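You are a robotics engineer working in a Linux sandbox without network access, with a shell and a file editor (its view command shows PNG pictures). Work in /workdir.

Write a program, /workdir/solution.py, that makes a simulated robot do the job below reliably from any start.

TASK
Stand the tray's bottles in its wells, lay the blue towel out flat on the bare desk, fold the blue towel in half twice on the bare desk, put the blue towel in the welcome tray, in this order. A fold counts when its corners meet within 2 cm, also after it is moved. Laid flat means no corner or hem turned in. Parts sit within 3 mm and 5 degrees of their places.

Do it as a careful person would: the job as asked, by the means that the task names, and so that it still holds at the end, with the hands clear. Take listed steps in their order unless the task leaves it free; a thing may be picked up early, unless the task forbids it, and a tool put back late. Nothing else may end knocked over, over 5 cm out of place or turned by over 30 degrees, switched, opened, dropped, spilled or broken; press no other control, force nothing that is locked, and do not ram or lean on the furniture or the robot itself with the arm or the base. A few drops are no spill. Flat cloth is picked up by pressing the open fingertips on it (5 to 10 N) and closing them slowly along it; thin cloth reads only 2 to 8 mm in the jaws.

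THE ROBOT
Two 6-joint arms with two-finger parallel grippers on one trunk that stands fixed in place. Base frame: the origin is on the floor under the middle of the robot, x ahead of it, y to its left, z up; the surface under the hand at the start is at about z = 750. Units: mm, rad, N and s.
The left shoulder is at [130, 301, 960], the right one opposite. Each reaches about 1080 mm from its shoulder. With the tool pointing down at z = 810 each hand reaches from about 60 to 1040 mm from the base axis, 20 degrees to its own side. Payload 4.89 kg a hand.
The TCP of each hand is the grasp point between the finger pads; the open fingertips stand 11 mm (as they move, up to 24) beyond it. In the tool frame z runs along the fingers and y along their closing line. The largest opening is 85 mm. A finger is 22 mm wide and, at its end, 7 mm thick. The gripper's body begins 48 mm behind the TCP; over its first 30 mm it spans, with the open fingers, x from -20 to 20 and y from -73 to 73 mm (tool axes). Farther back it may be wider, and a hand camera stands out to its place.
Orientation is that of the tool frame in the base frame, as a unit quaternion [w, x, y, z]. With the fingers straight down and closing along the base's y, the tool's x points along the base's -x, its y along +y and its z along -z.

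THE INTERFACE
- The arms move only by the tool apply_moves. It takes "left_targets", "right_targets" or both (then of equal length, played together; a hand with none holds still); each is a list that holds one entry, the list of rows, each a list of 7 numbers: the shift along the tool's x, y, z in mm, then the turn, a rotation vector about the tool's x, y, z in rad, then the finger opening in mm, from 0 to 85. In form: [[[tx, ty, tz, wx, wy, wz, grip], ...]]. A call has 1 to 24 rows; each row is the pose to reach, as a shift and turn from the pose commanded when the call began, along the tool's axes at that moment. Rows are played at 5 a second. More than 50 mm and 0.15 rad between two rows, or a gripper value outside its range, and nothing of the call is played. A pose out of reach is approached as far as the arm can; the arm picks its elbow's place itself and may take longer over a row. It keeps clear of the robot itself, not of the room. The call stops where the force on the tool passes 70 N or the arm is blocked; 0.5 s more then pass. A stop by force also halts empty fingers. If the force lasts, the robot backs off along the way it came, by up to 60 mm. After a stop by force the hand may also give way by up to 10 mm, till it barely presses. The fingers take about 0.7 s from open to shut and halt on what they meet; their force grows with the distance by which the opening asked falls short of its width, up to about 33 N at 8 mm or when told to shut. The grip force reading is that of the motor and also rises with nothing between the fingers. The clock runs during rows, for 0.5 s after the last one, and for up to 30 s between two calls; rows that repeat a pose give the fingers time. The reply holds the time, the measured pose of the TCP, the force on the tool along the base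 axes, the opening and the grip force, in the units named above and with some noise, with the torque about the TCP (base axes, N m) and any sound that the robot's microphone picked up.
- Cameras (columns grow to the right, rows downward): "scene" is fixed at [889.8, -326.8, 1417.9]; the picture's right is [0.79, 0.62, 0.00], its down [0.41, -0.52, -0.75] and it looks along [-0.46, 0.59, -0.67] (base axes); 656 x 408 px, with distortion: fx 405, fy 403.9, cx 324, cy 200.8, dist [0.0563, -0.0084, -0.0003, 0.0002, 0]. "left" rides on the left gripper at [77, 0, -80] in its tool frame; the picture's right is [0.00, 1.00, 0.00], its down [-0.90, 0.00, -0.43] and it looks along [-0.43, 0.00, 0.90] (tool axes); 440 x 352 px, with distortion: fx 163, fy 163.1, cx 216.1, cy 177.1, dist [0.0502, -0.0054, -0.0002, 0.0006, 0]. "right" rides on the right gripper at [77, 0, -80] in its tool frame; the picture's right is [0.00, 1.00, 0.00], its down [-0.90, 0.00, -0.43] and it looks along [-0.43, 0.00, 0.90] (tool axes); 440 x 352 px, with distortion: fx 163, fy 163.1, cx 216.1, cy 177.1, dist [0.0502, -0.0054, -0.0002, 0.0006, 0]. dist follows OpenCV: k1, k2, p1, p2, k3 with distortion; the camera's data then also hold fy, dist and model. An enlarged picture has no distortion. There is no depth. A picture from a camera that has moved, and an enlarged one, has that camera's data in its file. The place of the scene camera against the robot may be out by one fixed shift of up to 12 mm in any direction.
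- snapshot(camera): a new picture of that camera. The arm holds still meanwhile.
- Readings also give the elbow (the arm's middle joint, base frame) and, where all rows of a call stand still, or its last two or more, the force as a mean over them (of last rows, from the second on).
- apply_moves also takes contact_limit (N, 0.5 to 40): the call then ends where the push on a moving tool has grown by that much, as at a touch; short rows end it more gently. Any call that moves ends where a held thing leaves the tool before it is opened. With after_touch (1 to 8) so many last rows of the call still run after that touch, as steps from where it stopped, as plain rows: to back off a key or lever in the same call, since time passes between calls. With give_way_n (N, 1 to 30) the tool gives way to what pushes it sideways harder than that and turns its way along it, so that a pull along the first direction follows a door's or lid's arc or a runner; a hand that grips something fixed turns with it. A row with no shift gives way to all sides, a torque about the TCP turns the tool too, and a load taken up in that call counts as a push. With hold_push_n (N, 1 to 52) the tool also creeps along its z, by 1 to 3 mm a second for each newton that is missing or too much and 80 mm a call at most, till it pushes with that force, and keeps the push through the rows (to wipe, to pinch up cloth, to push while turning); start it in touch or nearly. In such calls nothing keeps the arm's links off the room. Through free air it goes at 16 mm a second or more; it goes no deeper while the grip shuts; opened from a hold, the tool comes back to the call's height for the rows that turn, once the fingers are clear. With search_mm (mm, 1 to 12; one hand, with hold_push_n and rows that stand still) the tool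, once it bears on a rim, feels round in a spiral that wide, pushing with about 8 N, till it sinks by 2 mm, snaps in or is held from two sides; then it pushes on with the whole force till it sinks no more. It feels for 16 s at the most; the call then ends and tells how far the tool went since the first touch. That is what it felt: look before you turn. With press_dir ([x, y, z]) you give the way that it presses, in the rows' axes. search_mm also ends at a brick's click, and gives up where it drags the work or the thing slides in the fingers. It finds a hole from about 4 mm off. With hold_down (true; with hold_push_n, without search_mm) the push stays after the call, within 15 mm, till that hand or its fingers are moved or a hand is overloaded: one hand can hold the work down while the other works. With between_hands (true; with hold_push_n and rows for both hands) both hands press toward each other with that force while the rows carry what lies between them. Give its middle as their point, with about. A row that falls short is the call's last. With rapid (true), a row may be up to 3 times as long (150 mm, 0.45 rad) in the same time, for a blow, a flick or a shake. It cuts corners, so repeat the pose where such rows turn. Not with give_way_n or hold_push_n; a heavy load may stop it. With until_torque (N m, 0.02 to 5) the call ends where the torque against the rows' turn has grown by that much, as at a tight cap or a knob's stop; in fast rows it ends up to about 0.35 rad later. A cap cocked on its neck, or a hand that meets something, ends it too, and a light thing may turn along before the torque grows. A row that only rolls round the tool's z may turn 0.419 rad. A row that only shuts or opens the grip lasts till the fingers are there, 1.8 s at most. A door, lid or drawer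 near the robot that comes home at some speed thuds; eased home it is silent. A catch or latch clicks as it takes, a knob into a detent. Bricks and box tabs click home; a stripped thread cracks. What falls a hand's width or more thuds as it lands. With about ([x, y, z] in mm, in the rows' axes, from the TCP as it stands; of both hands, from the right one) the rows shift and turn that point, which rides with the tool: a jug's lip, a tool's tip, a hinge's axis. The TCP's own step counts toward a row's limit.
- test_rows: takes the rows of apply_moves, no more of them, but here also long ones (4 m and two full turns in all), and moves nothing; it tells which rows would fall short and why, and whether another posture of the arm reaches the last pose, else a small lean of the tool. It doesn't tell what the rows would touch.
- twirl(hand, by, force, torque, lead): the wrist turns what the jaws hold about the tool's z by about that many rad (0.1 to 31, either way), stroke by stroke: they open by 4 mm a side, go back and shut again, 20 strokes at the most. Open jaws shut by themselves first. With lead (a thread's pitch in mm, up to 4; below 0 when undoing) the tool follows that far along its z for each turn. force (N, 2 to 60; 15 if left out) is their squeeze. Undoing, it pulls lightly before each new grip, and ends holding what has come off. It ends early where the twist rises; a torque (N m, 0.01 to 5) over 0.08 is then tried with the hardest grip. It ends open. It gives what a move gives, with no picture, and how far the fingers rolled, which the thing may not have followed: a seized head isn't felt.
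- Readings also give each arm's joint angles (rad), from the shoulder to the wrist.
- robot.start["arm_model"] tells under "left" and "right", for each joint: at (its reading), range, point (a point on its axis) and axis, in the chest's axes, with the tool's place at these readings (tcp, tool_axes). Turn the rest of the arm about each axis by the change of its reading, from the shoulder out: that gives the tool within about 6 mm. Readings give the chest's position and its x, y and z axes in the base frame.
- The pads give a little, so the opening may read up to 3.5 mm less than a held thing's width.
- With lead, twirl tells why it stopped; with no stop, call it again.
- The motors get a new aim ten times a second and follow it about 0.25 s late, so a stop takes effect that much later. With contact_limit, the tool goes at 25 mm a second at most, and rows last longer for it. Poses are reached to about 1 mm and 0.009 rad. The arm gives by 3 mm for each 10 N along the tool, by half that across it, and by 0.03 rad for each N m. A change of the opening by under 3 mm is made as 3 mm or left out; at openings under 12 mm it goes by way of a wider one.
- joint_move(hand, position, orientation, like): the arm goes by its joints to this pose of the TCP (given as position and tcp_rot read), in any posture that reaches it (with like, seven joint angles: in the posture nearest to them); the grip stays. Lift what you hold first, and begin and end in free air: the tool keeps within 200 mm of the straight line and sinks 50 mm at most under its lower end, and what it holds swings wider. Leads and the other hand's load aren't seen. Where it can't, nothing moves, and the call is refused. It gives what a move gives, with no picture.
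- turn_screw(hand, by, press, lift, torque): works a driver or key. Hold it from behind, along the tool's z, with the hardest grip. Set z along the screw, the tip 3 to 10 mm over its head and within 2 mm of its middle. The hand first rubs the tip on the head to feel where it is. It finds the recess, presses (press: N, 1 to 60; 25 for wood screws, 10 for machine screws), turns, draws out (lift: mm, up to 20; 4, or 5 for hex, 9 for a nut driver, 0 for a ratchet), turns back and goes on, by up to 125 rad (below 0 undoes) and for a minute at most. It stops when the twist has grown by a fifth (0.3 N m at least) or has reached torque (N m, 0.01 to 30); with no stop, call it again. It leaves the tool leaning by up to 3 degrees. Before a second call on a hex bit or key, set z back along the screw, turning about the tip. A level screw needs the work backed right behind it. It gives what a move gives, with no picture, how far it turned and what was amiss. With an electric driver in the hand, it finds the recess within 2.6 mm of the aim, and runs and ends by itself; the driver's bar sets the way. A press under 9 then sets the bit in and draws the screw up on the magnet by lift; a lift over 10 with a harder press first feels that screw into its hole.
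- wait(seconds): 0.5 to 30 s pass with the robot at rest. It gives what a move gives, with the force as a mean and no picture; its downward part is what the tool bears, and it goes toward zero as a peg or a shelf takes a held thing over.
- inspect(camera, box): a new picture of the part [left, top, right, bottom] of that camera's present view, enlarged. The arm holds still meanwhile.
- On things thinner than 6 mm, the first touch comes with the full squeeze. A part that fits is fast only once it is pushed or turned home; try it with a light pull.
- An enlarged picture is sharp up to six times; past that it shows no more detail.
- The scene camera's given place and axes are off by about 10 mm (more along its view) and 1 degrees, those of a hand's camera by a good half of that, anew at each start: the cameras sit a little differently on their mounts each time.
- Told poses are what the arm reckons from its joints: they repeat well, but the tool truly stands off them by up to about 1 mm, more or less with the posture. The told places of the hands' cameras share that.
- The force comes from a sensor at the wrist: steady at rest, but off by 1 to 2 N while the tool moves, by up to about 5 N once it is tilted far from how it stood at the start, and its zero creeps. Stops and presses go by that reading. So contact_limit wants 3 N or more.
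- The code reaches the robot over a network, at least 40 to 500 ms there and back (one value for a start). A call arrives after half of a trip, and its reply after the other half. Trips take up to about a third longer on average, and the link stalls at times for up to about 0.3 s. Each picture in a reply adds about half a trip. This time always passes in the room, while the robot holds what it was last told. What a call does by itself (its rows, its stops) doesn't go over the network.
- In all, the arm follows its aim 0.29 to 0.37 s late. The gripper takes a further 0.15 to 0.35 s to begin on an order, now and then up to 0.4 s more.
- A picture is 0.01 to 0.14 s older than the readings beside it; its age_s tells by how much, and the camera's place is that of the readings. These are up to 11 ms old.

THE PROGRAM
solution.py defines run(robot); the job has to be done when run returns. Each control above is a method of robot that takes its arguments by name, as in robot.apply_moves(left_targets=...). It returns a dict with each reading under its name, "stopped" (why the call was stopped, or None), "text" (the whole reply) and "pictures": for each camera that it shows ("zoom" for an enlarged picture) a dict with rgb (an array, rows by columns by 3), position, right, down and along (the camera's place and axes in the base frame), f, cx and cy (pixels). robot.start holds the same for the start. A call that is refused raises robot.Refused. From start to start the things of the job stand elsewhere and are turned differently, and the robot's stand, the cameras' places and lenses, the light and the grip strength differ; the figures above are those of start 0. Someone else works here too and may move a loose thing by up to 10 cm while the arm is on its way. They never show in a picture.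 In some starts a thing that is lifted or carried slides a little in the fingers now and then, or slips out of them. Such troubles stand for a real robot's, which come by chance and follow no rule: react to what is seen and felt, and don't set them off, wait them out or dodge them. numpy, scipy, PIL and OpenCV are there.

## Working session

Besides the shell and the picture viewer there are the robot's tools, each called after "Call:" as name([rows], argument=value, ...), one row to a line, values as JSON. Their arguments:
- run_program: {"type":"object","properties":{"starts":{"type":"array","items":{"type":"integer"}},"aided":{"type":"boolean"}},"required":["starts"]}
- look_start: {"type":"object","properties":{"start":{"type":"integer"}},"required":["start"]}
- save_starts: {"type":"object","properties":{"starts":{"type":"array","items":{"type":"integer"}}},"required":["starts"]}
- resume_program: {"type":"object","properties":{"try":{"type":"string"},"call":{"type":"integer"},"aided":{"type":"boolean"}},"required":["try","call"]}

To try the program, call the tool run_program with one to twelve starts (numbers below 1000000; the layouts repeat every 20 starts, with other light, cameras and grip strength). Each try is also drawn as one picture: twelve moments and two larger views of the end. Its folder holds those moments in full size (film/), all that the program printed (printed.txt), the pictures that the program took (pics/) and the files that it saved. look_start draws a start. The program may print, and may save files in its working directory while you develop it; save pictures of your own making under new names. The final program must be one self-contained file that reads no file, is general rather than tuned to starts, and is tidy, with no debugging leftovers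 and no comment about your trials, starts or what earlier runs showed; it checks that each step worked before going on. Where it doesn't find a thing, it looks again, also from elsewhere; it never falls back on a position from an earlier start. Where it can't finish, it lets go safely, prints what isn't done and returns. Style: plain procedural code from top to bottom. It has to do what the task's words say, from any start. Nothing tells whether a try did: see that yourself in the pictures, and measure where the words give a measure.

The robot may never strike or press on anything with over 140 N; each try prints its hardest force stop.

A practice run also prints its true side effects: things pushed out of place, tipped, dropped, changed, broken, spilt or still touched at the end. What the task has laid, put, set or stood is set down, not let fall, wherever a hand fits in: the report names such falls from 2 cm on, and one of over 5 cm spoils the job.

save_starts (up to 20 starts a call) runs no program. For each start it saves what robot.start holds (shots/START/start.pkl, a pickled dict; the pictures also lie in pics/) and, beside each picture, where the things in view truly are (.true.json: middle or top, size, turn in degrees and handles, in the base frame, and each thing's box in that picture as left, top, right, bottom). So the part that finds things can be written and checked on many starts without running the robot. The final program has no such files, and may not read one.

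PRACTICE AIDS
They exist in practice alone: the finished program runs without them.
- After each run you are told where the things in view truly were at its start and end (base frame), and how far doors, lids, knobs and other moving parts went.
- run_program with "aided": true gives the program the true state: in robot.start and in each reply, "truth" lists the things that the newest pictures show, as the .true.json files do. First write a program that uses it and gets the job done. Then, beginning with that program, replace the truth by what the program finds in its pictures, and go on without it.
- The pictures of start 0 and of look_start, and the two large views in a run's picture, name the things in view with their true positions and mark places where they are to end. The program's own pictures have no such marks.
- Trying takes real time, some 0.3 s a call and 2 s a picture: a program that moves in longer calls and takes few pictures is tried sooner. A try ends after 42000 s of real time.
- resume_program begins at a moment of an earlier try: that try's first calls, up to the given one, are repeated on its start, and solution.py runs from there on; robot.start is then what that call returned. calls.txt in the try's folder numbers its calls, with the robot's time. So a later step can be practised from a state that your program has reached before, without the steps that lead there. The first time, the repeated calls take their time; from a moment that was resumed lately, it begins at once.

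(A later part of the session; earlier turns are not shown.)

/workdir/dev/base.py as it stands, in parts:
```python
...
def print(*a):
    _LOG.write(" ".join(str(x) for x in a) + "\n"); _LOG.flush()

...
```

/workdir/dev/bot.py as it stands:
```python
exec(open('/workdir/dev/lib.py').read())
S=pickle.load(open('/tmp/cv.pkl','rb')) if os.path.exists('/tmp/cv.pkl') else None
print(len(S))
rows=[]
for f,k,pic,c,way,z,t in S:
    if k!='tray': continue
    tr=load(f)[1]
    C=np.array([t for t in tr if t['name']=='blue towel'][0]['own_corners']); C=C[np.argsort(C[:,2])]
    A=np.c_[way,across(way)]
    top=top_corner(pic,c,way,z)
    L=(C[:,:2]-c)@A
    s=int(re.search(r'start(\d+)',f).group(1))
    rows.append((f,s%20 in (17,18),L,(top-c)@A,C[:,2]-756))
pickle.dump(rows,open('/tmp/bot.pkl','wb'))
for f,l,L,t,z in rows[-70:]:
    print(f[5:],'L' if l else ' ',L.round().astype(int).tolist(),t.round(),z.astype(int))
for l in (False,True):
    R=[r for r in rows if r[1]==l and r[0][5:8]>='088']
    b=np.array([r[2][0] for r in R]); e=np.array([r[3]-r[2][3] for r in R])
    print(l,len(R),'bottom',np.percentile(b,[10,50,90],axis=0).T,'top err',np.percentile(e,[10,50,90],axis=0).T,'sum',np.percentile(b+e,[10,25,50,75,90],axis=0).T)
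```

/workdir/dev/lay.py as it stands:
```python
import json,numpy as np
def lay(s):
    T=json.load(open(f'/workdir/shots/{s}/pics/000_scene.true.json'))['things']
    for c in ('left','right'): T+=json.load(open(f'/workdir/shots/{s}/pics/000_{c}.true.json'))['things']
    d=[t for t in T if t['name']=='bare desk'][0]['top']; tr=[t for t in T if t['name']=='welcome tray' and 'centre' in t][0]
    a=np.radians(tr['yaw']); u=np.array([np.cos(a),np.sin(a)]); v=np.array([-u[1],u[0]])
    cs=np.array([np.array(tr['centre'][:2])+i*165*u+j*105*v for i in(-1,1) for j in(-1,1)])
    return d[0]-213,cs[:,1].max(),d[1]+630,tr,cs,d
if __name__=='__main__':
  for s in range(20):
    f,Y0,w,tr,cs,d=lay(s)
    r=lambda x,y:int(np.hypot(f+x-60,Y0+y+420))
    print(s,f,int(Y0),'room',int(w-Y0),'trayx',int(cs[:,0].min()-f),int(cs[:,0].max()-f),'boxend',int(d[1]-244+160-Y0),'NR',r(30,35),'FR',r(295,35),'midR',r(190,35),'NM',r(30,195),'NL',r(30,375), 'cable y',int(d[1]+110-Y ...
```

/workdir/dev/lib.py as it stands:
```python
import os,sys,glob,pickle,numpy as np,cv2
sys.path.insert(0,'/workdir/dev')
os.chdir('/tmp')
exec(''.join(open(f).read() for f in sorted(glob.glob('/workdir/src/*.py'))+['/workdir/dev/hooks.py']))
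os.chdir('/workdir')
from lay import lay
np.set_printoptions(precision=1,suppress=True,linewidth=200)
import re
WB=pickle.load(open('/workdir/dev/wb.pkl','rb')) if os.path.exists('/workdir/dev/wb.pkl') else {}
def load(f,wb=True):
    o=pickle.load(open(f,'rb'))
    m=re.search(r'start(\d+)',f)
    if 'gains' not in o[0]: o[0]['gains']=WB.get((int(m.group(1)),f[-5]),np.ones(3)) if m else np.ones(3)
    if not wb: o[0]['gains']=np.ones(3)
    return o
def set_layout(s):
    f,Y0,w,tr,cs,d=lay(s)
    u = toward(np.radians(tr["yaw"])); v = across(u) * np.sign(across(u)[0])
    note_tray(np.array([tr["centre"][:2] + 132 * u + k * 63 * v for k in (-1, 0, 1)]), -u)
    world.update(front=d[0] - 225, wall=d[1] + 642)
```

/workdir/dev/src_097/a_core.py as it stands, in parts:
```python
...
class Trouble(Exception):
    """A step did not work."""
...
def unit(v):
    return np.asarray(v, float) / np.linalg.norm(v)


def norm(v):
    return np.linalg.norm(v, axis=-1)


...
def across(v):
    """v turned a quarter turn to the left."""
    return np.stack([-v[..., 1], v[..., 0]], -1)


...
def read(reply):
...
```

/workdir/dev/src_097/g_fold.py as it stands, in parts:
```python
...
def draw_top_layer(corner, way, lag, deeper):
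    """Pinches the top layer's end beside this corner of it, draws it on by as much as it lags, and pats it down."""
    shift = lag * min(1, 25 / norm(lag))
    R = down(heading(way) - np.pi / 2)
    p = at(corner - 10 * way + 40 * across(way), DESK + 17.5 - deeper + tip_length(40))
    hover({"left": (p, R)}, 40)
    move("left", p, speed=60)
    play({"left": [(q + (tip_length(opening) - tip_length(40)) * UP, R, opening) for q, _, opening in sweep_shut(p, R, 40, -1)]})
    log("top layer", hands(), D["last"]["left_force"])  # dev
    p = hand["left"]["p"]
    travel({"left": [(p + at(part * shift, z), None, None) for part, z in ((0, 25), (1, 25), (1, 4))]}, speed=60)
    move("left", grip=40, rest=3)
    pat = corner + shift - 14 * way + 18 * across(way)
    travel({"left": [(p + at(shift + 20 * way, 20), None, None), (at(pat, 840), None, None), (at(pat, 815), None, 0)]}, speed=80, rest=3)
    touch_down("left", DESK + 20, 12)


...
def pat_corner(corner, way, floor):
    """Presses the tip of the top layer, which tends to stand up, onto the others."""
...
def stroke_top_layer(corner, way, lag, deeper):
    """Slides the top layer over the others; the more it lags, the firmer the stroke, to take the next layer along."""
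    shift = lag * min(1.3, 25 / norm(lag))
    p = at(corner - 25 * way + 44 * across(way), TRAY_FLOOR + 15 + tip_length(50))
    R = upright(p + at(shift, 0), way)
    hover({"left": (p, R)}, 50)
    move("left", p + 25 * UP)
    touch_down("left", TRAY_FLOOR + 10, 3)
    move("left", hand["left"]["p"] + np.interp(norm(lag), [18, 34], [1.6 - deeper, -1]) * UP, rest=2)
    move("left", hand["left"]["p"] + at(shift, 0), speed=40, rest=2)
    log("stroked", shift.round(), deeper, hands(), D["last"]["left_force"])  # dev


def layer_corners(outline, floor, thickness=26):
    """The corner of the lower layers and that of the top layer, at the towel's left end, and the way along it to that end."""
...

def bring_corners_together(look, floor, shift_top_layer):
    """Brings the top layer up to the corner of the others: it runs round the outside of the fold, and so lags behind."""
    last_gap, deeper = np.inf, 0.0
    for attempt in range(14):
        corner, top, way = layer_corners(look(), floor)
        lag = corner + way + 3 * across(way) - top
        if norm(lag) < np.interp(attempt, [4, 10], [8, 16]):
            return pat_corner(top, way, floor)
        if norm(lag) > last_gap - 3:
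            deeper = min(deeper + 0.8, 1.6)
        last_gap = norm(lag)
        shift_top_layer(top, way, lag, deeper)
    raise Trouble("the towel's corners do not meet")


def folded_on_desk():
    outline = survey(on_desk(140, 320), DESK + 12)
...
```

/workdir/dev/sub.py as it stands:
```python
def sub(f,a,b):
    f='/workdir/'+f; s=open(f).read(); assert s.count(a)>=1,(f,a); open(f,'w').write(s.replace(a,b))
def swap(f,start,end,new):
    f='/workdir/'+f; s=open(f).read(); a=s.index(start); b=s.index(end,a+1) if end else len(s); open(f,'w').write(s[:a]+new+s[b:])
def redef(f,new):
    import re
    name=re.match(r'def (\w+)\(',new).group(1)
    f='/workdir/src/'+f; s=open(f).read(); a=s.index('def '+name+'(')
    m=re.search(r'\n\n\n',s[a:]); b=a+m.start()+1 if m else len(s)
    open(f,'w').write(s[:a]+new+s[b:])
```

View /workdir/view/a.png

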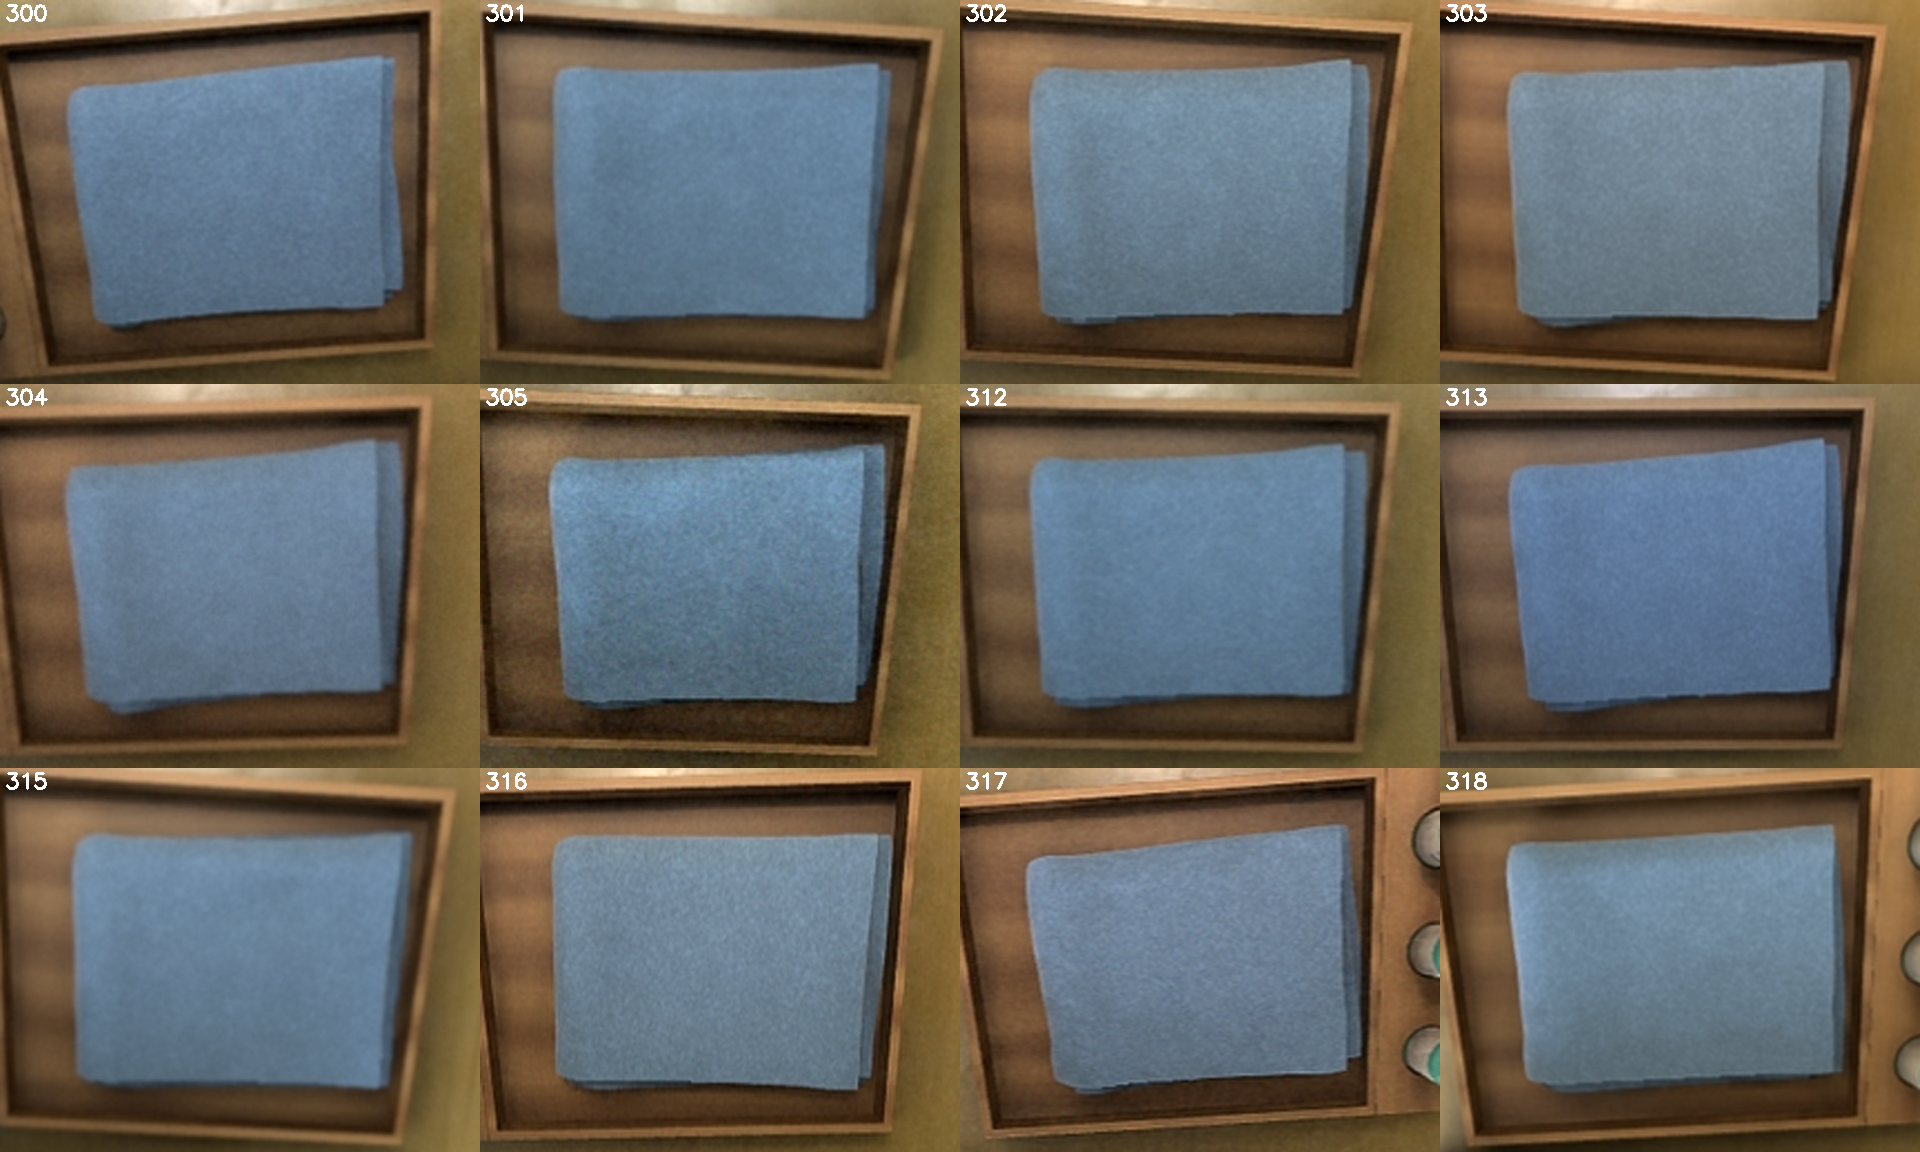

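```bash
cd /workdir && sed -e "s/k!='tray'/k!='desk'/; s/-756/-750/; s/rows\[-70:\]/[r for r in rows if r[0][5:8]>='091']/" dev/bot.py > /tmp/bot2.py && python3 /tmp/bot2.py | tr -d ','; grep -h "top layer" runs/09[1-6]*/log.txt | awk '{print $4,$6,$7,$8}' | head -40
```

```text
397
091_start141/151_l.pkl   [[7 9] [2 0] [-5 0] [-20 9]] [-20.  10.] [ 5  7 17 25]
091_start141/163_l.pkl   [[7 9] [2 -1] [-4 -1] [-7 3]] [-7.  4.] [ 4  7 17 23]
091_start143/171_l.pkl   [[4 8] [3 -1] [-2 5] [-17 13]] [-21.  14.] [ 3  6 19 28]
091_start143/183_l.pkl   [[5 9] [3 0] [-1 4] [-6 5]] [-6.  5.] [ 3  7 17 23]
091_start146/447_l.pkl   [[1 6] [3 -1] [1 -1] [-17 3]] [-17.   3.] [ 3  9 19 25]
091_start146/459_l.pkl   [[0 4] [2 -1] [0 -2] [-4 5]] [-3.  4.] [ 3  9 19 23]
091_start147/176_l.pkl   [[1 0] [4 15] [-6 6] [-16 13]] [-17.  13.] [ 4  9 14 25]
091_start147/188_l.pkl   [[2 -1] [4 14] [-5 6] [-5 7]] [-5.  7.] [ 4  9 14 22]
091_start150/172_l.pkl   [[3 5] [2 0] [-1 0] [-15 4]] [-18.   5.] [ 4 10 16 29]
091_start150/184_l.pkl   [[2 5] [1 0] [-2 0] [-6 3]] [-6.  3.] [ 4  9 15 24]
091_start156/313_l.pkl   [[1 -1] [-1 -5] [-5 -1] [-17 4]] [-19.   5.] [ 3 15 19 26]
091_start156/325_l.pkl   [[1 -1] [-2 -5] [-4 -1] [-5 2]] [-5.  1.] [ 3 12 17 23]
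091_start177/195_l.pkl L [[3 10] [3 0] [2 -1] [-15 6]] [-15.   3.] [ 3 13 18 24]
091_start177/207_l.pkl L [[2 10] [3 0] [1 -1] [-5 3]] [-6.  3.] [ 3  9 16 24]
091_start178/197_l.pkl L [[0 3] [2 -1] [5 2] [-10 3]] [-10.   2.] [ 3 11 17 25]
091_start178/209_l.pkl L [[0 4] [2 0] [6 1] [-1 5]] [-2.  5.] [ 3 10 16 25]
094_start201/246_l.pkl   [[5 7] [4 0] [2 -2] [-15 0]] [-17.  -0.] [ 3  8 14 27]
094_start201/258_l.pkl   [[5 6] [5 0] [2 -3] [-2 5]] [-2.  5.] [ 3  8 14 22]
094_start202/181_l.pkl   [[4 3] [2 -2] [1 -6] [-14 1]] [-15.   4.] [ 3  8 19 27]
094_start202/193_l.pkl   [[3 4] [2 -1] [1 -6] [-2 -1]] [-2.  1.] [ 3  8 17 26]
094_start202/201_l.pkl   [[3 4] [2 -1] [1 -6] [-2 -1]] [-2.  0.] [ 3  8 17 26]
094_start202/213_l.pkl   [[3 4] [2 -2] [4 4] [-5 3]] [-5.  5.] [ 3  8 19 25]
094_start204/187_l.pkl   [[5 6] [2 -2] [0 -4] [-16 1]] [-16.   1.] [ 3  8 21 24]
094_start204/199_l.pkl   [[4 6] [2 -1] [-1 -3] [-7 5]] [-6.  4.] [ 3  8 19 23]
094_start204/207_l.pkl   [[3 6] [2 -1] [-1 -3] [-8 5]] [-7.  4.] [ 3  8 19 23]
094_start204/215_l.pkl   [[4 6] [2 -1] [-1 -3] [-7 5]] [-7.  3.] [ 3  8 19 23]
094_start204/223_l.pkl   [[3 6] [2 -1] [-1 -3] [-8 4]] [-7.  4.] [ 3  8 19 23]
094_start204/231_l.pkl   [[4 7] [3 0] [0 -2] [-7 5]] [-6.  4.] [ 3  8 19 23]
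094_start207/299_l.pkl   [[5 10] [2 -1] [-2 3] [-17 10]] [-19.  10.] [ 3  6 14 27]
094_start207/311_l.pkl   [[5 9] [2 -2] [-1 1] [-3 3]] [-2.  3.] [ 4  6 14 22]
094_start209/163_l.pkl   [[4 5] [3 -1] [5 0] [-6 5]] [-4.  5.] [ 3  9 15 21]
094_start212/161_l.pkl   [[0 1] [8 17] [-16 2] [-26 10]] [-27.  10.] [ 4  9 15 27]
094_start212/173_l.pkl   [[0 1] [8 16] [-14 3] [-4 2]] [-4.  3.] [ 4  9 15 24]
094_start212/185_l.pkl   [[1 0] [9 16] [-5 7] [-5 6]] [-3.  5.] [ 5  9 14 21]
094_start214/178_l.pkl   [[4 4] [3 -1] [-5 -4] [-20 4]] [-20.   5.] [ 3  9 16 24]
094_start214/190_l.pkl   [[3 3] [2 -2] [-5 -5] [-6 2]] [-5.  2.] [ 3  9 14 22]
094_start215/225_l.pkl   [[2 1] [-1 -3] [-5 4] [-23 10]] [-27.  10.] [ 5 10 18 29]
094_start215/237_l.pkl   [[0 0] [-2 -3] [-6 2] [-10 1]] [-10.   1.] [ 4 10 18 24]
094_start215/249_l.pkl   [[1 0] [-2 -3] [1 13] [-8 6]] [-8.  6.] [ 4 10 17 22]
094_start215/261_l.pkl   [[1 0] [-1 -2] [2 9] [-6 6]] [-6.  5.] [ 5 10 15 23]
094_start217/258_l.pkl L [[5 5] [3 -1] [0 1] [-18 7]] [-21.   8.] [ 3  8 14 28]
094_start217/270_l.pkl L [[1 -1] [-3 -6] [-6 -5] [-11 -6]] [-10.  -6.] [ 3  8 14 23]
094_start217/282_l.pkl L [[0 -1] [-3 -4] [8 11] [0 4]] [-0.  5.] [ 3  9 12 25]
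094_start218/155_l.pkl L [[3 6] [2 -1] [-2 -2] [-16 6]] [-18.   5.] [ 4 10 18 27]
094_start218/167_l.pkl L [[2 5] [1 -2] [-3 -3] [-6 -1]] [-6.  1.] [ 4 10 17 25]
094_start218/179_l.pkl L [[2 6] [2 -1] [6 4] [2 6]] [1. 6.] [ 4 10 18 25]
094_start219/203_l.pkl   [[0 5] [3 -1] [5 2] [-12 6]] [-13.   8.] [ 3 13 24 28]
094_start219/215_l.pkl   [[1 5] [4 -1] [10 6] [-2 1]] [-1.  1.] [ 3 11 16 23]
096_start212/017_l.pkl   [[0 0] [7 16] [-10 0] [-20 7]] [-22.   7.] [ 4  9 16 28]
096_start212/029_l.pkl   [[0 1] [7 15] [-10 0] [-5 1]] [-5. -0.] [ 4  9 14 24]
096_start212/041_l.pkl   [[-1 0] [6 15] [-3 3] [0 5]] [0. 5.] [ 5  9 17 26]
False 41 bottom [[ 0.4  3.1  4.9]
 [-0.3  4.3  8.6]] top err [[-1.8 -0.   0.9]
 [-0.7  0.1  1.7]] sum [[-0.7  0.3  2.8  4.4  5.2]
 [-0.2  0.6  5.2  6.1  9. ]]
True 10 bottom [[-0.   1.8  3.6]
 [-0.5  4.9  9.9]] top err [[-2.4 -0.7 -0.1]
 [-1.3  0.1  1.5]] sum [[-0.8  0.   1.2  1.4  2.4]
 [-0.3  2.7  5.3  6.5  7.5]]
l[159,370,792]o=4.3 [-0.4, 1.5, 2.6]
l[160,368,793]o=3.6 [0.9, -0.6, 3.4]
l[166,372,793]o=3.6 [-0.4, 1.4, 2.9]
l[157,371,792]o=3.6 [-0.2, 1.3, 2.5]
l[165,373,792]o=5.3 [-1.0, 0.3, 3.3]
l[161,373,792]o=4.4 [-0.1, 1.4, 2.7]
l[164,372,793]o=3.6 [-0.3, 2.1, 3.4]
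l[163,384,793]o=3.5 [-0.1, 1.2, 3.6]
l[174,371,792]o=5.2 [1.3, 1.4, 2.9]
l[162,374,792]o=2.9 [-0.2, 0.5, 0.9]
l[172,389,793]o=4.4 [-0.3, 1.4, 1.1]
l[164,377,792]o=4.8 [-0.1, 1.1, 1.6]
l[163,370,792]o=3.6 [-0.6, -0.8, 2.3]
l[159,365,792]o=4.3 [0.6, 0.9, 3.8]
l[172,381,793]o=4.7 [0.4, 0.0, 4.8]
l[167,371,793]o=3.9 [0.7, 1.2, 3.1]
l[157,365,792]o=4.4 [0.6, 0.7, 2.9]
l[166,387,793]o=4.8 [-1.1, -0.8, 4.8]
l[157,384,792]o=5.6 [-0.9, 1.4, 1.7]
l[158,367,793]o=3.5 [0.9, -0.5, 2.7]
l[167,383,792]o=6.2 [-1.0, -0.1, 2.8]
l[163,373,792]o=4.3 [0.6, 0.8, 2.5]
l[168,386,793]o=5.6 [-0.2, 1.0, 2.8]
l[159,382,792]o=5.3 [0.1, 0.2, 1.7]
l[162,370,792]o=4.0 [0.2, 1.3, 2.6]
l[172,386,793]o=4.7 [0.6, 1.9, 4.4]
```

```bash
cd /workdir && cat > /tmp/bot3.py <<'E'
exec(open('/workdir/dev/lib.py').read())
S=pickle.load(open('/tmp/cv.pkl','rb'))
key=None
for f,k,pic,c,way,z,t in S:
    if k=='f1l' or f[5:8]<'091': continue
    tr=load(f)[1]
    C=np.array([t for t in tr if t['name']=='blue towel'][0]['own_corners']); C=C[np.argsort(C[:,2])]
    A=np.c_[way,across(way)]
    if (f[5:17],k)!=key: key=(f[5:17],k); first=c; print(); print(*key,end=' ')
    print(((C[0,:2]-first)@A).round().astype(int),((c-first)@A).round().astype(int),end=' | ')
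E
python3 /tmp/bot3.py | sort -k2,2 -s
```

```text
091_start141 desk [7 9] [0 0] | [8 8] [1 0] | 
091_start143 desk [4 8] [0 0] | [ 2 10] [-2  2] | 
091_start146 desk [1 6] [0 0] | [-1  3] [-1 -2] | 
091_start147 desk [1 0] [0 0] | [ 1 -3] [-1 -3] | 
091_start150 desk [3 5] [0 0] | [3 4] [ 1 -1] | 
091_start156 desk [ 1 -1] [0 0] | [-1 -1] [-2  0] | 
091_start177 desk [ 3 10] [0 0] | [0 7] [-2 -3] | 
091_start178 desk [0 3] [0 0] | [-3  1] [-3 -2] | 
094_start201 desk [5 7] [0 0] | [3 5] [-2 -1] | 
094_start202 desk [4 3] [0 0] | [2 3] [-1 -1] | [2 3] [-2 -1] | [0 2] [-3 -2] | 
094_start204 desk [5 6] [0 0] | [3 4] [-1 -2] | [3 4] [-1 -2] | [3 4] [-1 -2] | [3 4] [-1 -2] | [3 4] [-1 -3] | 
094_start207 desk [ 5 10] [0 0] | [3 9] [-2  0] | 
094_start209 desk [4 5] [0 0] | 
094_start212 desk [0 1] [0 0] | [-4  2] [-4  1] | [-4  1] [-4  1] | 
094_start214 desk [4 4] [0 0] | [4 5] [1 2] | 
094_start215 desk [2 1] [0 0] | [0 3] [-1  3] | [-3  0] [-3  1] | [-6 -5] [-7 -5] | 
094_start217 desk [5 5] [0 0] | [5 5] [4 6] | [5 2] [5 2] | 
094_start218 desk [3 6] [0 0] | [3 7] [1 2] | [3 7] [1 1] | 
094_start219 desk [0 5] [0 0] | [2 5] [1 0] | 
096_start212 desk [0 0] [0 0] | [-2  1] [-2  0] | [-3  1] [-3  0] | 
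091_start141 tray [6 9] [0 0] | [7 9] [5 2] | [7 8] [4 1] | 
091_start143 tray [ 3 10] [0 0] | [ 4 10] [5 0] | [4 9] [4 0] | 
091_start146 tray [3 5] [0 0] | [4 4] [7 5] | [4 5] [7 5] | 
091_start147 tray [ 1 -1] [0 0] | [ 2 -1] [0 1] | 
091_start150 tray [4 6] [0 0] | [4 6] [2 2] | 
091_start156 tray [4 2] [0 0] | [4 2] [9 2] | [4 2] [9 2] | 
091_start177 tray [-8 -1] [0 0] | [-8 -1] [1 1] | [-8 -1] [1 1] | 
091_start178 tray [-2  1] [0 0] | [-2  1] [8 2] | [-1  1] [8 3] | 
094_start201 tray [4 4] [0 0] | [4 4] [0 1] | [4 4] [0 1] | 
094_start202 tray [1 4] [0 0] | [1 4] [2 2] | [1 4] [1 1] | 
094_start204 tray [6 7] [0 0] | [6 7] [1 3] | [6 7] [1 8] | 
094_start207 tray [4 9] [0 0] | [4 9] [2 3] | [4 9] [3 3] | [4 9] [2 3] | [4 9] [3 3] | 
094_start209 tray [4 5] [0 0] | [4 5] [11  4] | [4 5] [10  5] | 
094_start212 tray [0 0] [0 0] | [0 0] [-1  0] | 
094_start214 tray [2 4] [0 0] | [3 4] [7 2] | [3 4] [9 3] | [3 4] [11  5] | 
094_start215 tray [5 2] [0 0] | [5 2] [4 1] | [5 2] [4 0] | 
094_start217 tray [-4  0] [0 0] | [-4  0] [7 1] | [-4  0] [7 1] | [-4  0] [7 1] | 
094_start218 tray [-3  6] [0 0] | [-3  6] [ 7 -1] | [-3  6] [ 8 -1] | 
094_start219 tray [4 5] [0 0] | [5 5] [7 5] | 
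096_start212 tray [0 0] [0 0] | [0 0] [-2  0] | 
```

```bash
cd /workdir && cat > /tmp/e.py <<'E'
import sys; sys.path.insert(0,'dev')
from sub import *
redef('g_fold.py','''def bring_corners_together(look, floor, shift_top_layer):
    """Brings the top layer, which runs round the outside of the fold and so lags, up to the lowest layer's hidden corner."""
    first, last_gap, deeper = None, np.inf, 0.0
    for attempt in range(14):
        corner, top, way = layer_corners(look(), floor)
        first = corner if first is None else first
        taken_along = np.clip((corner - first) @ way, 0, 8)
        lag = corner + (4 - taken_along) * way + 4 * across(way) - top
        if norm(lag) < np.interp(attempt, [2, 10], [5.5, 16]):
            return pat_corner(top, way, floor)
        if norm(lag) > last_gap - 3:
            deeper = min(deeper + 0.8, 1.6)
        last_gap = norm(lag)
        shift_top_layer(top, way, lag, deeper)
    raise Trouble("the towel's corners do not meet")
''')
sub('src/g_fold.py','''    shift = lag * min(1, 25 / norm(lag))
''','''    shift = lag * min(1, 25 / norm(lag)) + 3 * way
''')
sub('src/g_fold.py','''    shift = lag * min(1.3, 25 / norm(lag))
''','''    shift = unit(lag) * min(norm(lag) + 7, 25)
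''')
E
python3 /tmp/e.py; dev/b.sh "impatience=3, patience=1500"
```

```text
built
```

Call:
run_program(starts=[400,401,403,406,407,408,409,410,411,414,417,418], aided=true)

```text
start 400: the program ran to its end; ended at 473 s after 226 calls; force stops 0; side effects: none; picture: runs/098_start400/film.png
truly, at the start (base frame, mm): welcome tray middle [592.0, 103.0, 764.0], turned -86.0 degrees; mouthwash bottle middle [565.0, 206.0, 798.0], turned -86.0 degrees; mouthwash bottle middle [615.0, 138.0, 798.0], turned -86.0 degrees; mouthwash bottle middle [580.0, 63.0, 798.0], turned -86.0 degrees; blue towel middle [641.0, 472.0, 771.0], its own corners [[656.0, 516.0, 753.0], [717.0, 399.0, 753.0], [638.0, 362.0, 753.0], [549.0, 562.0, 753.0]], 29% lying open; bare desk top [665.0, 294.0, 750.0], turned -90.0 degrees; welcome tray top [590.0, 136.0, 756.0], turned -86.0 degrees; white box middle [863.0, 50.0, 825.0], turned -93.0 degrees
truly, at the end (base frame, mm): welcome tray middle [592.0, 103.0, 764.0], turned -86.0 degrees; mouthwash bottle middle [539.0, -34.0, 798.0], turned -82.0 degrees; mouthwash bottle middle [602.0, -29.0, 798.0], turned -81.0 degrees; mouthwash bottle middle [666.0, -24.0, 798.0], turned -94.0 degrees; blue towel middle [592.0, 149.0, 768.0], its own corners [[652.0, 248.0, 759.0], [653.0, 244.0, 777.0], [653.0, 254.0, 771.0], [654.0, 252.0, 765.0]], 26% lying open; bare desk top [665.0, 294.0, 750.0], turned -90.0 degrees; welcome tray top [590.0, 136.0, 756.0], turned -86.0 degrees; white box middle [863.0, 50.0, 825.0], turned -93.0 degrees
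Done.

start 401: the program ran to its end; ended at 820 s after 355 calls; force stops 0; side effects: none; picture: runs/098_start401/film.png
truly, at the start (base frame, mm): welcome tray middle [497.0, 210.0, 764.0], turned -94.0 degrees; mouthwash bottle middle [485.0, 316.0, 798.0], turned -94.0 degrees; mouthwash bottle middle [525.0, 241.0, 798.0], turned -94.0 degrees; mouthwash bottle middle [479.0, 172.0, 798.0], turned -94.0 degrees; blue towel middle [519.0, 466.0, 772.0], its own corners [[527.0, 509.0, 753.0], [595.0, 401.0, 753.0], [514.0, 347.0, 790.0], [412.0, 546.0, 753.0]], 30% lying open; bare desk top [565.0, 294.0, 750.0], turned -90.0 degrees; welcome tray top [500.0, 243.0, 756.0], turned -94.0 degrees; white box middle [763.0, 50.0, 825.0], turned -93.0 degrees
truly, at the end (base frame, mm): welcome tray middle [495.0, 209.0, 764.0], turned -94.0 degrees; mouthwash bottle middle [422.0, 82.0, 798.0], turned -101.0 degrees; mouthwash bottle middle [486.0, 78.0, 798.0], turned -87.0 degrees; mouthwash bottle middle [550.0, 73.0, 798.0], turned -99.0 degrees; blue towel middle [491.0, 258.0, 769.0], its own corners [[556.0, 361.0, 764.0], [551.0, 356.0, 771.0], [557.0, 353.0, 779.0], [553.0, 354.0, 759.0]], 27% lying open; bare desk top [565.0, 294.0, 750.0], turned -90.0 degrees; welcome tray top [497.0, 242.0, 756.0], turned -94.0 degrees; white box middle [763.0, 50.0, 825.0], turned -93.0 degrees
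Setback: the jaws did not catch the towel
Setback: stopped in row 1 (left hand): the held thing left the tool; the commanded pose is now the measured one
Setback: stopped in row 1 (left hand): the held thing left the tool; the commanded pose is now the measured one
Done.

start 403: the program ran to its end; ended at 431 s after 213 calls; force stops 0; side effects: none; picture: runs/098_start403/film.png
truly, at the start (base frame, mm): welcome tray middle [647.0, 2.0, 764.0], turned -94.0 degrees; mouthwash bottle middle [633.0, 108.0, 798.0], turned -94.0 degrees; mouthwash bottle middle [673.0, 34.0, 798.0], turned -94.0 degrees; mouthwash bottle middle [629.0, -36.0, 798.0], turned -94.0 degrees; blue towel middle [664.0, 366.0, 770.0], its own corners [[672.0, 411.0, 753.0], [738.0, 304.0, 753.0], [665.0, 242.0, 761.0], [562.0, 442.0, 753.0]], 30% lying open; bare desk top [715.0, 194.0, 750.0], turned -90.0 degrees; welcome tray top [649.0, 35.0, 756.0], turned -94.0 degrees
truly, at the end (base frame, mm): welcome tray middle [647.0, 2.0, 764.0], turned -94.0 degrees; mouthwash bottle middle [575.0, -125.0, 798.0], turned -98.0 degrees; mouthwash bottle middle [639.0, -129.0, 798.0], turned -85.0 degrees; mouthwash bottle middle [702.0, -133.0, 798.0], turned -99.0 degrees; blue towel middle [648.0, 50.0, 768.0], its own corners [[719.0, 143.0, 759.0], [716.0, 142.0, 777.0], [712.0, 149.0, 772.0], [719.0, 150.0, 765.0]], 25% lying open; bare desk top [715.0, 194.0, 750.0], turned -90.0 degrees; welcome tray top [649.0, 35.0, 756.0], turned -94.0 degrees; white box middle [912.0, -50.0, 825.0], turned -93.0 degrees
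Done.

start 406: the program ran to its end; ended at 546 s after 243 calls; force stops 0; side effects: none; picture: runs/098_start406/film.png
truly, at the start (base frame, mm): welcome tray middle [629.0, 148.0, 764.0], turned -84.0 degrees; mouthwash bottle middle [598.0, 250.0, 798.0], turned -84.0 degrees; mouthwash bottle middle [650.0, 183.0, 798.0], turned -84.0 degrees; mouthwash bottle middle [618.0, 107.0, 798.0], turned -84.0 degrees; blue towel middle [717.0, 511.0, 771.0], its own corners [[723.0, 557.0, 753.0], [794.0, 447.0, 753.0], [730.0, 392.0, 758.0], [614.0, 594.0, 754.0]], 29% lying open; bare desk top [715.0, 344.0, 750.0], turned -90.0 degrees; welcome tray top [625.0, 180.0, 756.0], turned -84.0 degrees; white box middle [913.0, 100.0, 825.0], turned -93.0 degrees
truly, at the end (base frame, mm): welcome tray middle [629.0, 148.0, 764.0], turned -84.0 degrees; mouthwash bottle middle [579.0, 10.0, 798.0], turned -76.0 degrees; mouthwash bottle middle [642.0, 16.0, 798.0], turned -76.0 degrees; mouthwash bottle middle [706.0, 24.0, 798.0], turned -91.0 degrees; blue towel middle [627.0, 194.0, 768.0], its own corners [[683.0, 297.0, 759.0], [687.0, 289.0, 777.0], [689.0, 297.0, 771.0], [686.0, 299.0, 765.0]], 26% lying open; bare desk top [715.0, 344.0, 750.0], turned -90.0 degrees; welcome tray top [625.0, 180.0, 756.0], turned -84.0 degrees; white box middle [913.0, 100.0, 825.0], turned -93.0 degrees
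Done.

start 407: the program ran to its end; ended at 611 s after 260 calls; force stops 0; side effects: none; picture: runs/098_start407/film.png
truly, at the start (base frame, mm): welcome tray middle [584.0, 155.0, 764.0], turned -91.0 degrees; mouthwash bottle middle [565.0, 260.0, 798.0], turned -91.0 degrees; mouthwash bottle middle [609.0, 187.0, 798.0], turned -91.0 degrees; mouthwash bottle middle [568.0, 116.0, 798.0], turned -91.0 degrees; blue towel middle [653.0, 527.0, 771.0], its own corners [[661.0, 571.0, 753.0], [729.0, 460.0, 753.0], [662.0, 410.0, 755.0], [546.0, 605.0, 753.0]], 30% lying open; bare desk top [665.0, 344.0, 750.0], turned -90.0 degrees; welcome tray top [584.0, 188.0, 756.0], turned -91.0 degrees
truly, at the end (base frame, mm): welcome tray middle [583.0, 155.0, 764.0], turned -91.0 degrees; mouthwash bottle middle [517.0, 23.0, 798.0], turned -93.0 degrees; mouthwash bottle middle [581.0, 23.0, 798.0], turned -92.0 degrees; mouthwash bottle middle [645.0, 22.0, 798.0], turned -102.0 degrees; blue towel middle [584.0, 205.0, 768.0], its own corners [[659.0, 291.0, 760.0], [657.0, 296.0, 774.0], [650.0, 303.0, 772.0], [645.0, 305.0, 764.0]], 26% lying open; bare desk top [665.0, 344.0, 750.0], turned -90.0 degrees; welcome tray top [584.0, 188.0, 756.0], turned -91.0 degrees; white box middle [863.0, 100.0, 825.0], turned -93.0 degrees
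Done.

start 408: the program ran to its end; ended at 549 s after 233 calls; force stops 0; side effects: none; picture: runs/098_start408/film.png
truly, at the start (base frame, mm): welcome tray middle [587.0, 3.0, 764.0], turned -92.0 degrees; mouthwash bottle middle [570.0, 108.0, 798.0], turned -92.0 degrees; mouthwash bottle middle [613.0, 35.0, 798.0], turned -92.0 degrees; mouthwash bottle middle [571.0, -36.0, 798.0], turned -92.0 degrees; blue towel middle [620.0, 376.0, 772.0], its own corners [[626.0, 423.0, 753.0], [694.0, 312.0, 753.0], [633.0, 253.0, 771.0], [517.0, 467.0, 753.0]], 30% lying open; bare desk top [665.0, 194.0, 750.0], turned -90.0 degrees; welcome tray top [588.0, 36.0, 756.0], turned -92.0 degrees
truly, at the end (base frame, mm): welcome tray middle [587.0, 3.0, 764.0], turned -92.0 degrees; mouthwash bottle middle [519.0, -128.0, 798.0], turned -95.0 degrees; mouthwash bottle middle [583.0, -129.0, 798.0], turned -95.0 degrees; mouthwash bottle middle [647.0, -131.0, 798.0], turned -103.0 degrees; blue towel middle [586.0, 51.0, 768.0], its own corners [[646.0, 150.0, 759.0], [647.0, 147.0, 777.0], [645.0, 156.0, 770.0], [650.0, 156.0, 765.0]], 26% lying open; bare desk top [665.0, 194.0, 750.0], turned -90.0 degrees; welcome tray top [588.0, 36.0, 756.0], turned -92.0 degrees; white box middle [862.0, -50.0, 825.0], turned -93.0 degrees
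Done.

start 409: the program ran to its end; ended at 735 s after 334 calls; force stops 0; side effects: none; picture: runs/098_start409/film.png
truly, at the start (base frame, mm): welcome tray middle [634.0, 104.0, 764.0], turned -85.0 degrees; mouthwash bottle middle [605.0, 207.0, 798.0], turned -85.0 degrees; mouthwash bottle middle [656.0, 140.0, 798.0], turned -85.0 degrees; mouthwash bottle middle [623.0, 64.0, 798.0], turned -85.0 degrees; blue towel middle [661.0, 470.0, 770.0], its own corners [[664.0, 518.0, 753.0], [737.0, 417.0, 754.0], [690.0, 352.0, 753.0], [551.0, 549.0, 754.0]], 31% lying open; bare desk top [715.0, 294.0, 750.0], turned -90.0 degrees; welcome tray top [631.0, 137.0, 756.0], turned -85.0 degrees
truly, at the end (base frame, mm): welcome tray middle [634.0, 104.0, 764.0], turned -85.0 degrees; mouthwash bottle middle [581.0, -33.0, 798.0], turned -78.0 degrees; mouthwash bottle middle [645.0, -27.0, 798.0], turned -79.0 degrees; mouthwash bottle middle [710.0, -21.0, 798.0], turned -94.0 degrees; blue towel middle [635.0, 149.0, 768.0], its own corners [[703.0, 242.0, 759.0], [697.0, 244.0, 776.0], [697.0, 251.0, 770.0], [705.0, 245.0, 765.0]], 26% lying open; bare desk top [715.0, 294.0, 750.0], turned -90.0 degrees; welcome tray top [631.0, 137.0, 756.0], turned -85.0 degrees; white box middle [913.0, 50.0, 825.0], turned -93.0 degrees
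Done.

start 410: the program ran to its end; ended at 643 s after 309 calls; force stops 0; side effects: none; picture: runs/098_start410/film.png
truly, at the start (base frame, mm): welcome tray middle [641.0, 37.0, 764.0], turned -94.0 degrees; mouthwash bottle middle [628.0, 143.0, 798.0], turned -94.0 degrees; mouthwash bottle middle [668.0, 68.0, 798.0], turned -94.0 degrees; mouthwash bottle middle [623.0, -1.0, 798.0], turned -94.0 degrees; blue towel middle [680.0, 340.0, 770.0], its own corners [[684.0, 387.0, 753.0], [760.0, 283.0, 753.0], [686.0, 214.0, 756.0], [574.0, 422.0, 753.0]], 30% lying open; bare desk top [715.0, 144.0, 750.0], turned -90.0 degrees; welcome tray top [643.0, 70.0, 756.0], turned -94.0 degrees; white box middle [912.0, -100.0, 825.0], turned -93.0 degrees
truly, at the end (base frame, mm): welcome tray middle [641.0, 37.0, 764.0], turned -94.0 degrees; mouthwash bottle middle [568.0, -89.0, 798.0], turned -101.0 degrees; mouthwash bottle middle [632.0, -94.0, 798.0], turned -86.0 degrees; mouthwash bottle middle [696.0, -99.0, 798.0], turned -100.0 degrees; blue towel middle [642.0, 85.0, 768.0], its own corners [[716.0, 171.0, 759.0], [706.0, 179.0, 776.0], [701.0, 190.0, 765.0], [717.0, 176.0, 765.0]], 27% lying open; bare desk top [715.0, 144.0, 750.0], turned -90.0 degrees; welcome tray top [643.0, 70.0, 756.0], turned -94.0 degrees; white box middle [912.0, -100.0, 825.0], turned -93.0 degrees
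Done.

start 411: the program ran to its end; ended at 535 s after 229 calls; force stops 0; side effects: none; picture: runs/098_start411/film.png
truly, at the start (base frame, mm): welcome tray middle [497.0, -68.0, 764.0], turned -94.0 degrees; mouthwash bottle middle [484.0, 38.0, 798.0], turned -94.0 degrees; mouthwash bottle middle [524.0, -37.0, 798.0], turned -94.0 degrees; mouthwash bottle middle [479.0, -106.0, 798.0], turned -94.0 degrees; blue towel middle [510.0, 312.0, 770.0], its own corners [[518.0, 358.0, 753.0], [584.0, 251.0, 754.0], [512.0, 190.0, 762.0], [403.0, 392.0, 753.0]], 31% lying open; bare desk top [565.0, 144.0, 750.0], turned -90.0 degrees; welcome tray top [499.0, -35.0, 756.0], turned -94.0 degrees; white box middle [762.0, -100.0, 825.0], turned -93.0 degrees; camera base middle [934.0, 5.0, 760.0], turned -128.0 degrees; bluish dental kit sachet middle [1022.0, -112.0, 790.0], turned -38.0 degrees
truly, at the end (base frame, mm): welcome tray middle [497.0, -68.0, 764.0], turned -94.0 degrees; mouthwash bottle middle [423.0, -196.0, 798.0], turned -102.0 degrees; mouthwash bottle middle [487.0, -200.0, 798.0], turned -86.0 degrees; mouthwash bottle middle [551.0, -204.0, 798.0], turned -101.0 degrees; blue towel middle [499.0, -19.0, 768.0], its own corners [[570.0, 71.0, 759.0], [563.0, 76.0, 778.0], [563.0, 80.0, 771.0], [565.0, 84.0, 759.0]], 26% lying open; bare desk top [565.0, 144.0, 750.0], turned -90.0 degrees; welcome tray top [499.0, -35.0, 756.0], turned -94.0 degrees; white box middle [762.0, -100.0, 825.0], turned -93.0 degrees
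Done.

start 414: the program ran to its end; ended at 559 s after 236 calls; force stops 0; side effects: none; picture: runs/098_start414/film.png
truly, at the start (base frame, mm): welcome tray middle [607.0, 49.0, 764.0], turned -87.0 degrees; mouthwash bottle middle [582.0, 153.0, 798.0], turned -87.0 degrees; mouthwash bottle middle [630.0, 84.0, 798.0], turned -87.0 degrees; mouthwash bottle middle [594.0, 10.0, 798.0], turned -87.0 degrees; blue towel middle [632.0, 411.0, 770.0], its own corners [[643.0, 458.0, 753.0], [713.0, 347.0, 753.0], [641.0, 303.0, 756.0], [535.0, 494.0, 753.0]], 28% lying open; bare desk top [665.0, 244.0, 750.0], turned -90.0 degrees; welcome tray top [606.0, 82.0, 756.0], turned -87.0 degrees; white box middle [862.0, 0.0, 825.0], turned -93.0 degrees
truly, at the end (base frame, mm): welcome tray middle [607.0, 49.0, 764.0], turned -87.0 degrees; mouthwash bottle middle [551.0, -86.0, 798.0], turned -84.0 degrees; mouthwash bottle middle [614.0, -83.0, 798.0], turned -85.0 degrees; mouthwash bottle middle [679.0, -79.0, 798.0], turned -96.0 degrees; blue towel middle [606.0, 91.0, 768.0], its own corners [[665.0, 190.0, 759.0], [671.0, 186.0, 776.0], [665.0, 195.0, 771.0], [668.0, 195.0, 765.0]], 26% lying open; bare desk top [665.0, 244.0, 750.0], turned -90.0 degrees; welcome tray top [606.0, 82.0, 756.0], turned -87.0 degrees; white box middle [862.0, 0.0, 825.0], turned -93.0 degrees
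Done.

start 417: the program ran to its end; ended at 734 s after 333 calls; force stops 0; side effects: none; picture: runs/098_start417/film.png
truly, at the start (base frame, mm): welcome tray middle [580.0, 159.0, 764.0], turned 94.0 degrees; mouthwash bottle middle [607.0, 55.0, 798.0], turned 94.0 degrees; mouthwash bottle middle [557.0, 124.0, 798.0], turned 94.0 degrees; mouthwash bottle middle [592.0, 199.0, 798.0], turned 94.0 degrees; blue towel middle [618.0, 460.0, 771.0], its own corners [[625.0, 508.0, 753.0], [696.0, 398.0, 753.0], [622.0, 340.0, 755.0], [516.0, 547.0, 753.0]], 29% lying open; bare desk top [665.0, 294.0, 750.0], turned -90.0 degrees; welcome tray top [582.0, 126.0, 756.0], turned 94.0 degrees; white box middle [863.0, 50.0, 825.0], turned -93.0 degrees
truly, at the end (base frame, mm): welcome tray middle [580.0, 159.0, 764.0], turned 94.0 degrees; mouthwash bottle middle [507.0, 286.0, 798.0], turned 103.0 degrees; mouthwash bottle middle [571.0, 291.0, 798.0], turned 101.0 degrees; mouthwash bottle middle [635.0, 295.0, 798.0], turned 86.0 degrees; blue towel middle [578.0, 146.0, 770.0], its own corners [[635.0, 248.0, 759.0], [636.0, 253.0, 763.0], [632.0, 247.0, 777.0], [647.0, 225.0, 759.0]], 25% lying open; bare desk top [665.0, 294.0, 750.0], turned -90.0 degrees; welcome tray top [582.0, 126.0, 756.0], turned 94.0 degrees; white box middle [863.0, 50.0, 825.0], turned -93.0 degrees
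Setback: stopped in row 12 (right hand): the held thing left the tool; the commanded pose is now the measured one
Setback: stopped in row 5 (right hand): the held thing left the tool; the commanded pose is now the measured one
Done.

start 418: the program ran to its end; ended at 527 s after 265 calls; force stops 0; side effects: none; picture: runs/098_start418/film.png
truly, at the start (base frame, mm): welcome tray middle [558.0, -6.0, 764.0], turned 93.0 degrees; mouthwash bottle middle [583.0, -110.0, 798.0], turned 93.0 degrees; mouthwash bottle middle [534.0, -40.0, 798.0], turned 93.0 degrees; mouthwash bottle middle [571.0, 34.0, 798.0], turned 93.0 degrees; blue towel middle [585.0, 377.0, 771.0], its own corners [[588.0, 424.0, 753.0], [656.0, 312.0, 753.0], [591.0, 261.0, 754.0], [476.0, 460.0, 753.0]], 28% lying open; bare desk top [615.0, 194.0, 750.0], turned -90.0 degrees; welcome tray top [559.0, -39.0, 756.0], turned 93.0 degrees; white box middle [812.0, -50.0, 825.0], turned -93.0 degrees
truly, at the end (base frame, mm): welcome tray middle [558.0, -6.0, 764.0], turned 93.0 degrees; mouthwash bottle middle [487.0, 123.0, 798.0], turned 96.0 degrees; mouthwash bottle middle [550.0, 126.0, 798.0], turned 105.0 degrees; mouthwash bottle middle [614.0, 129.0, 798.0], turned 99.0 degrees; blue towel middle [560.0, -16.0, 768.0], its own corners [[629.0, 71.0, 759.0], [627.0, 77.0, 776.0], [623.0, 88.0, 764.0], [628.0, 87.0, 759.0]], 26% lying open; bare desk top [615.0, 194.0, 750.0], turned -90.0 degrees; welcome tray top [559.0, -39.0, 756.0], turned 93.0 degrees; white box middle [812.0, -50.0, 825.0], turned -93.0 degrees
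Setback: stopped in row 7 (right hand): the held thing left the tool; the commanded pose is now the measured one
Done.
```

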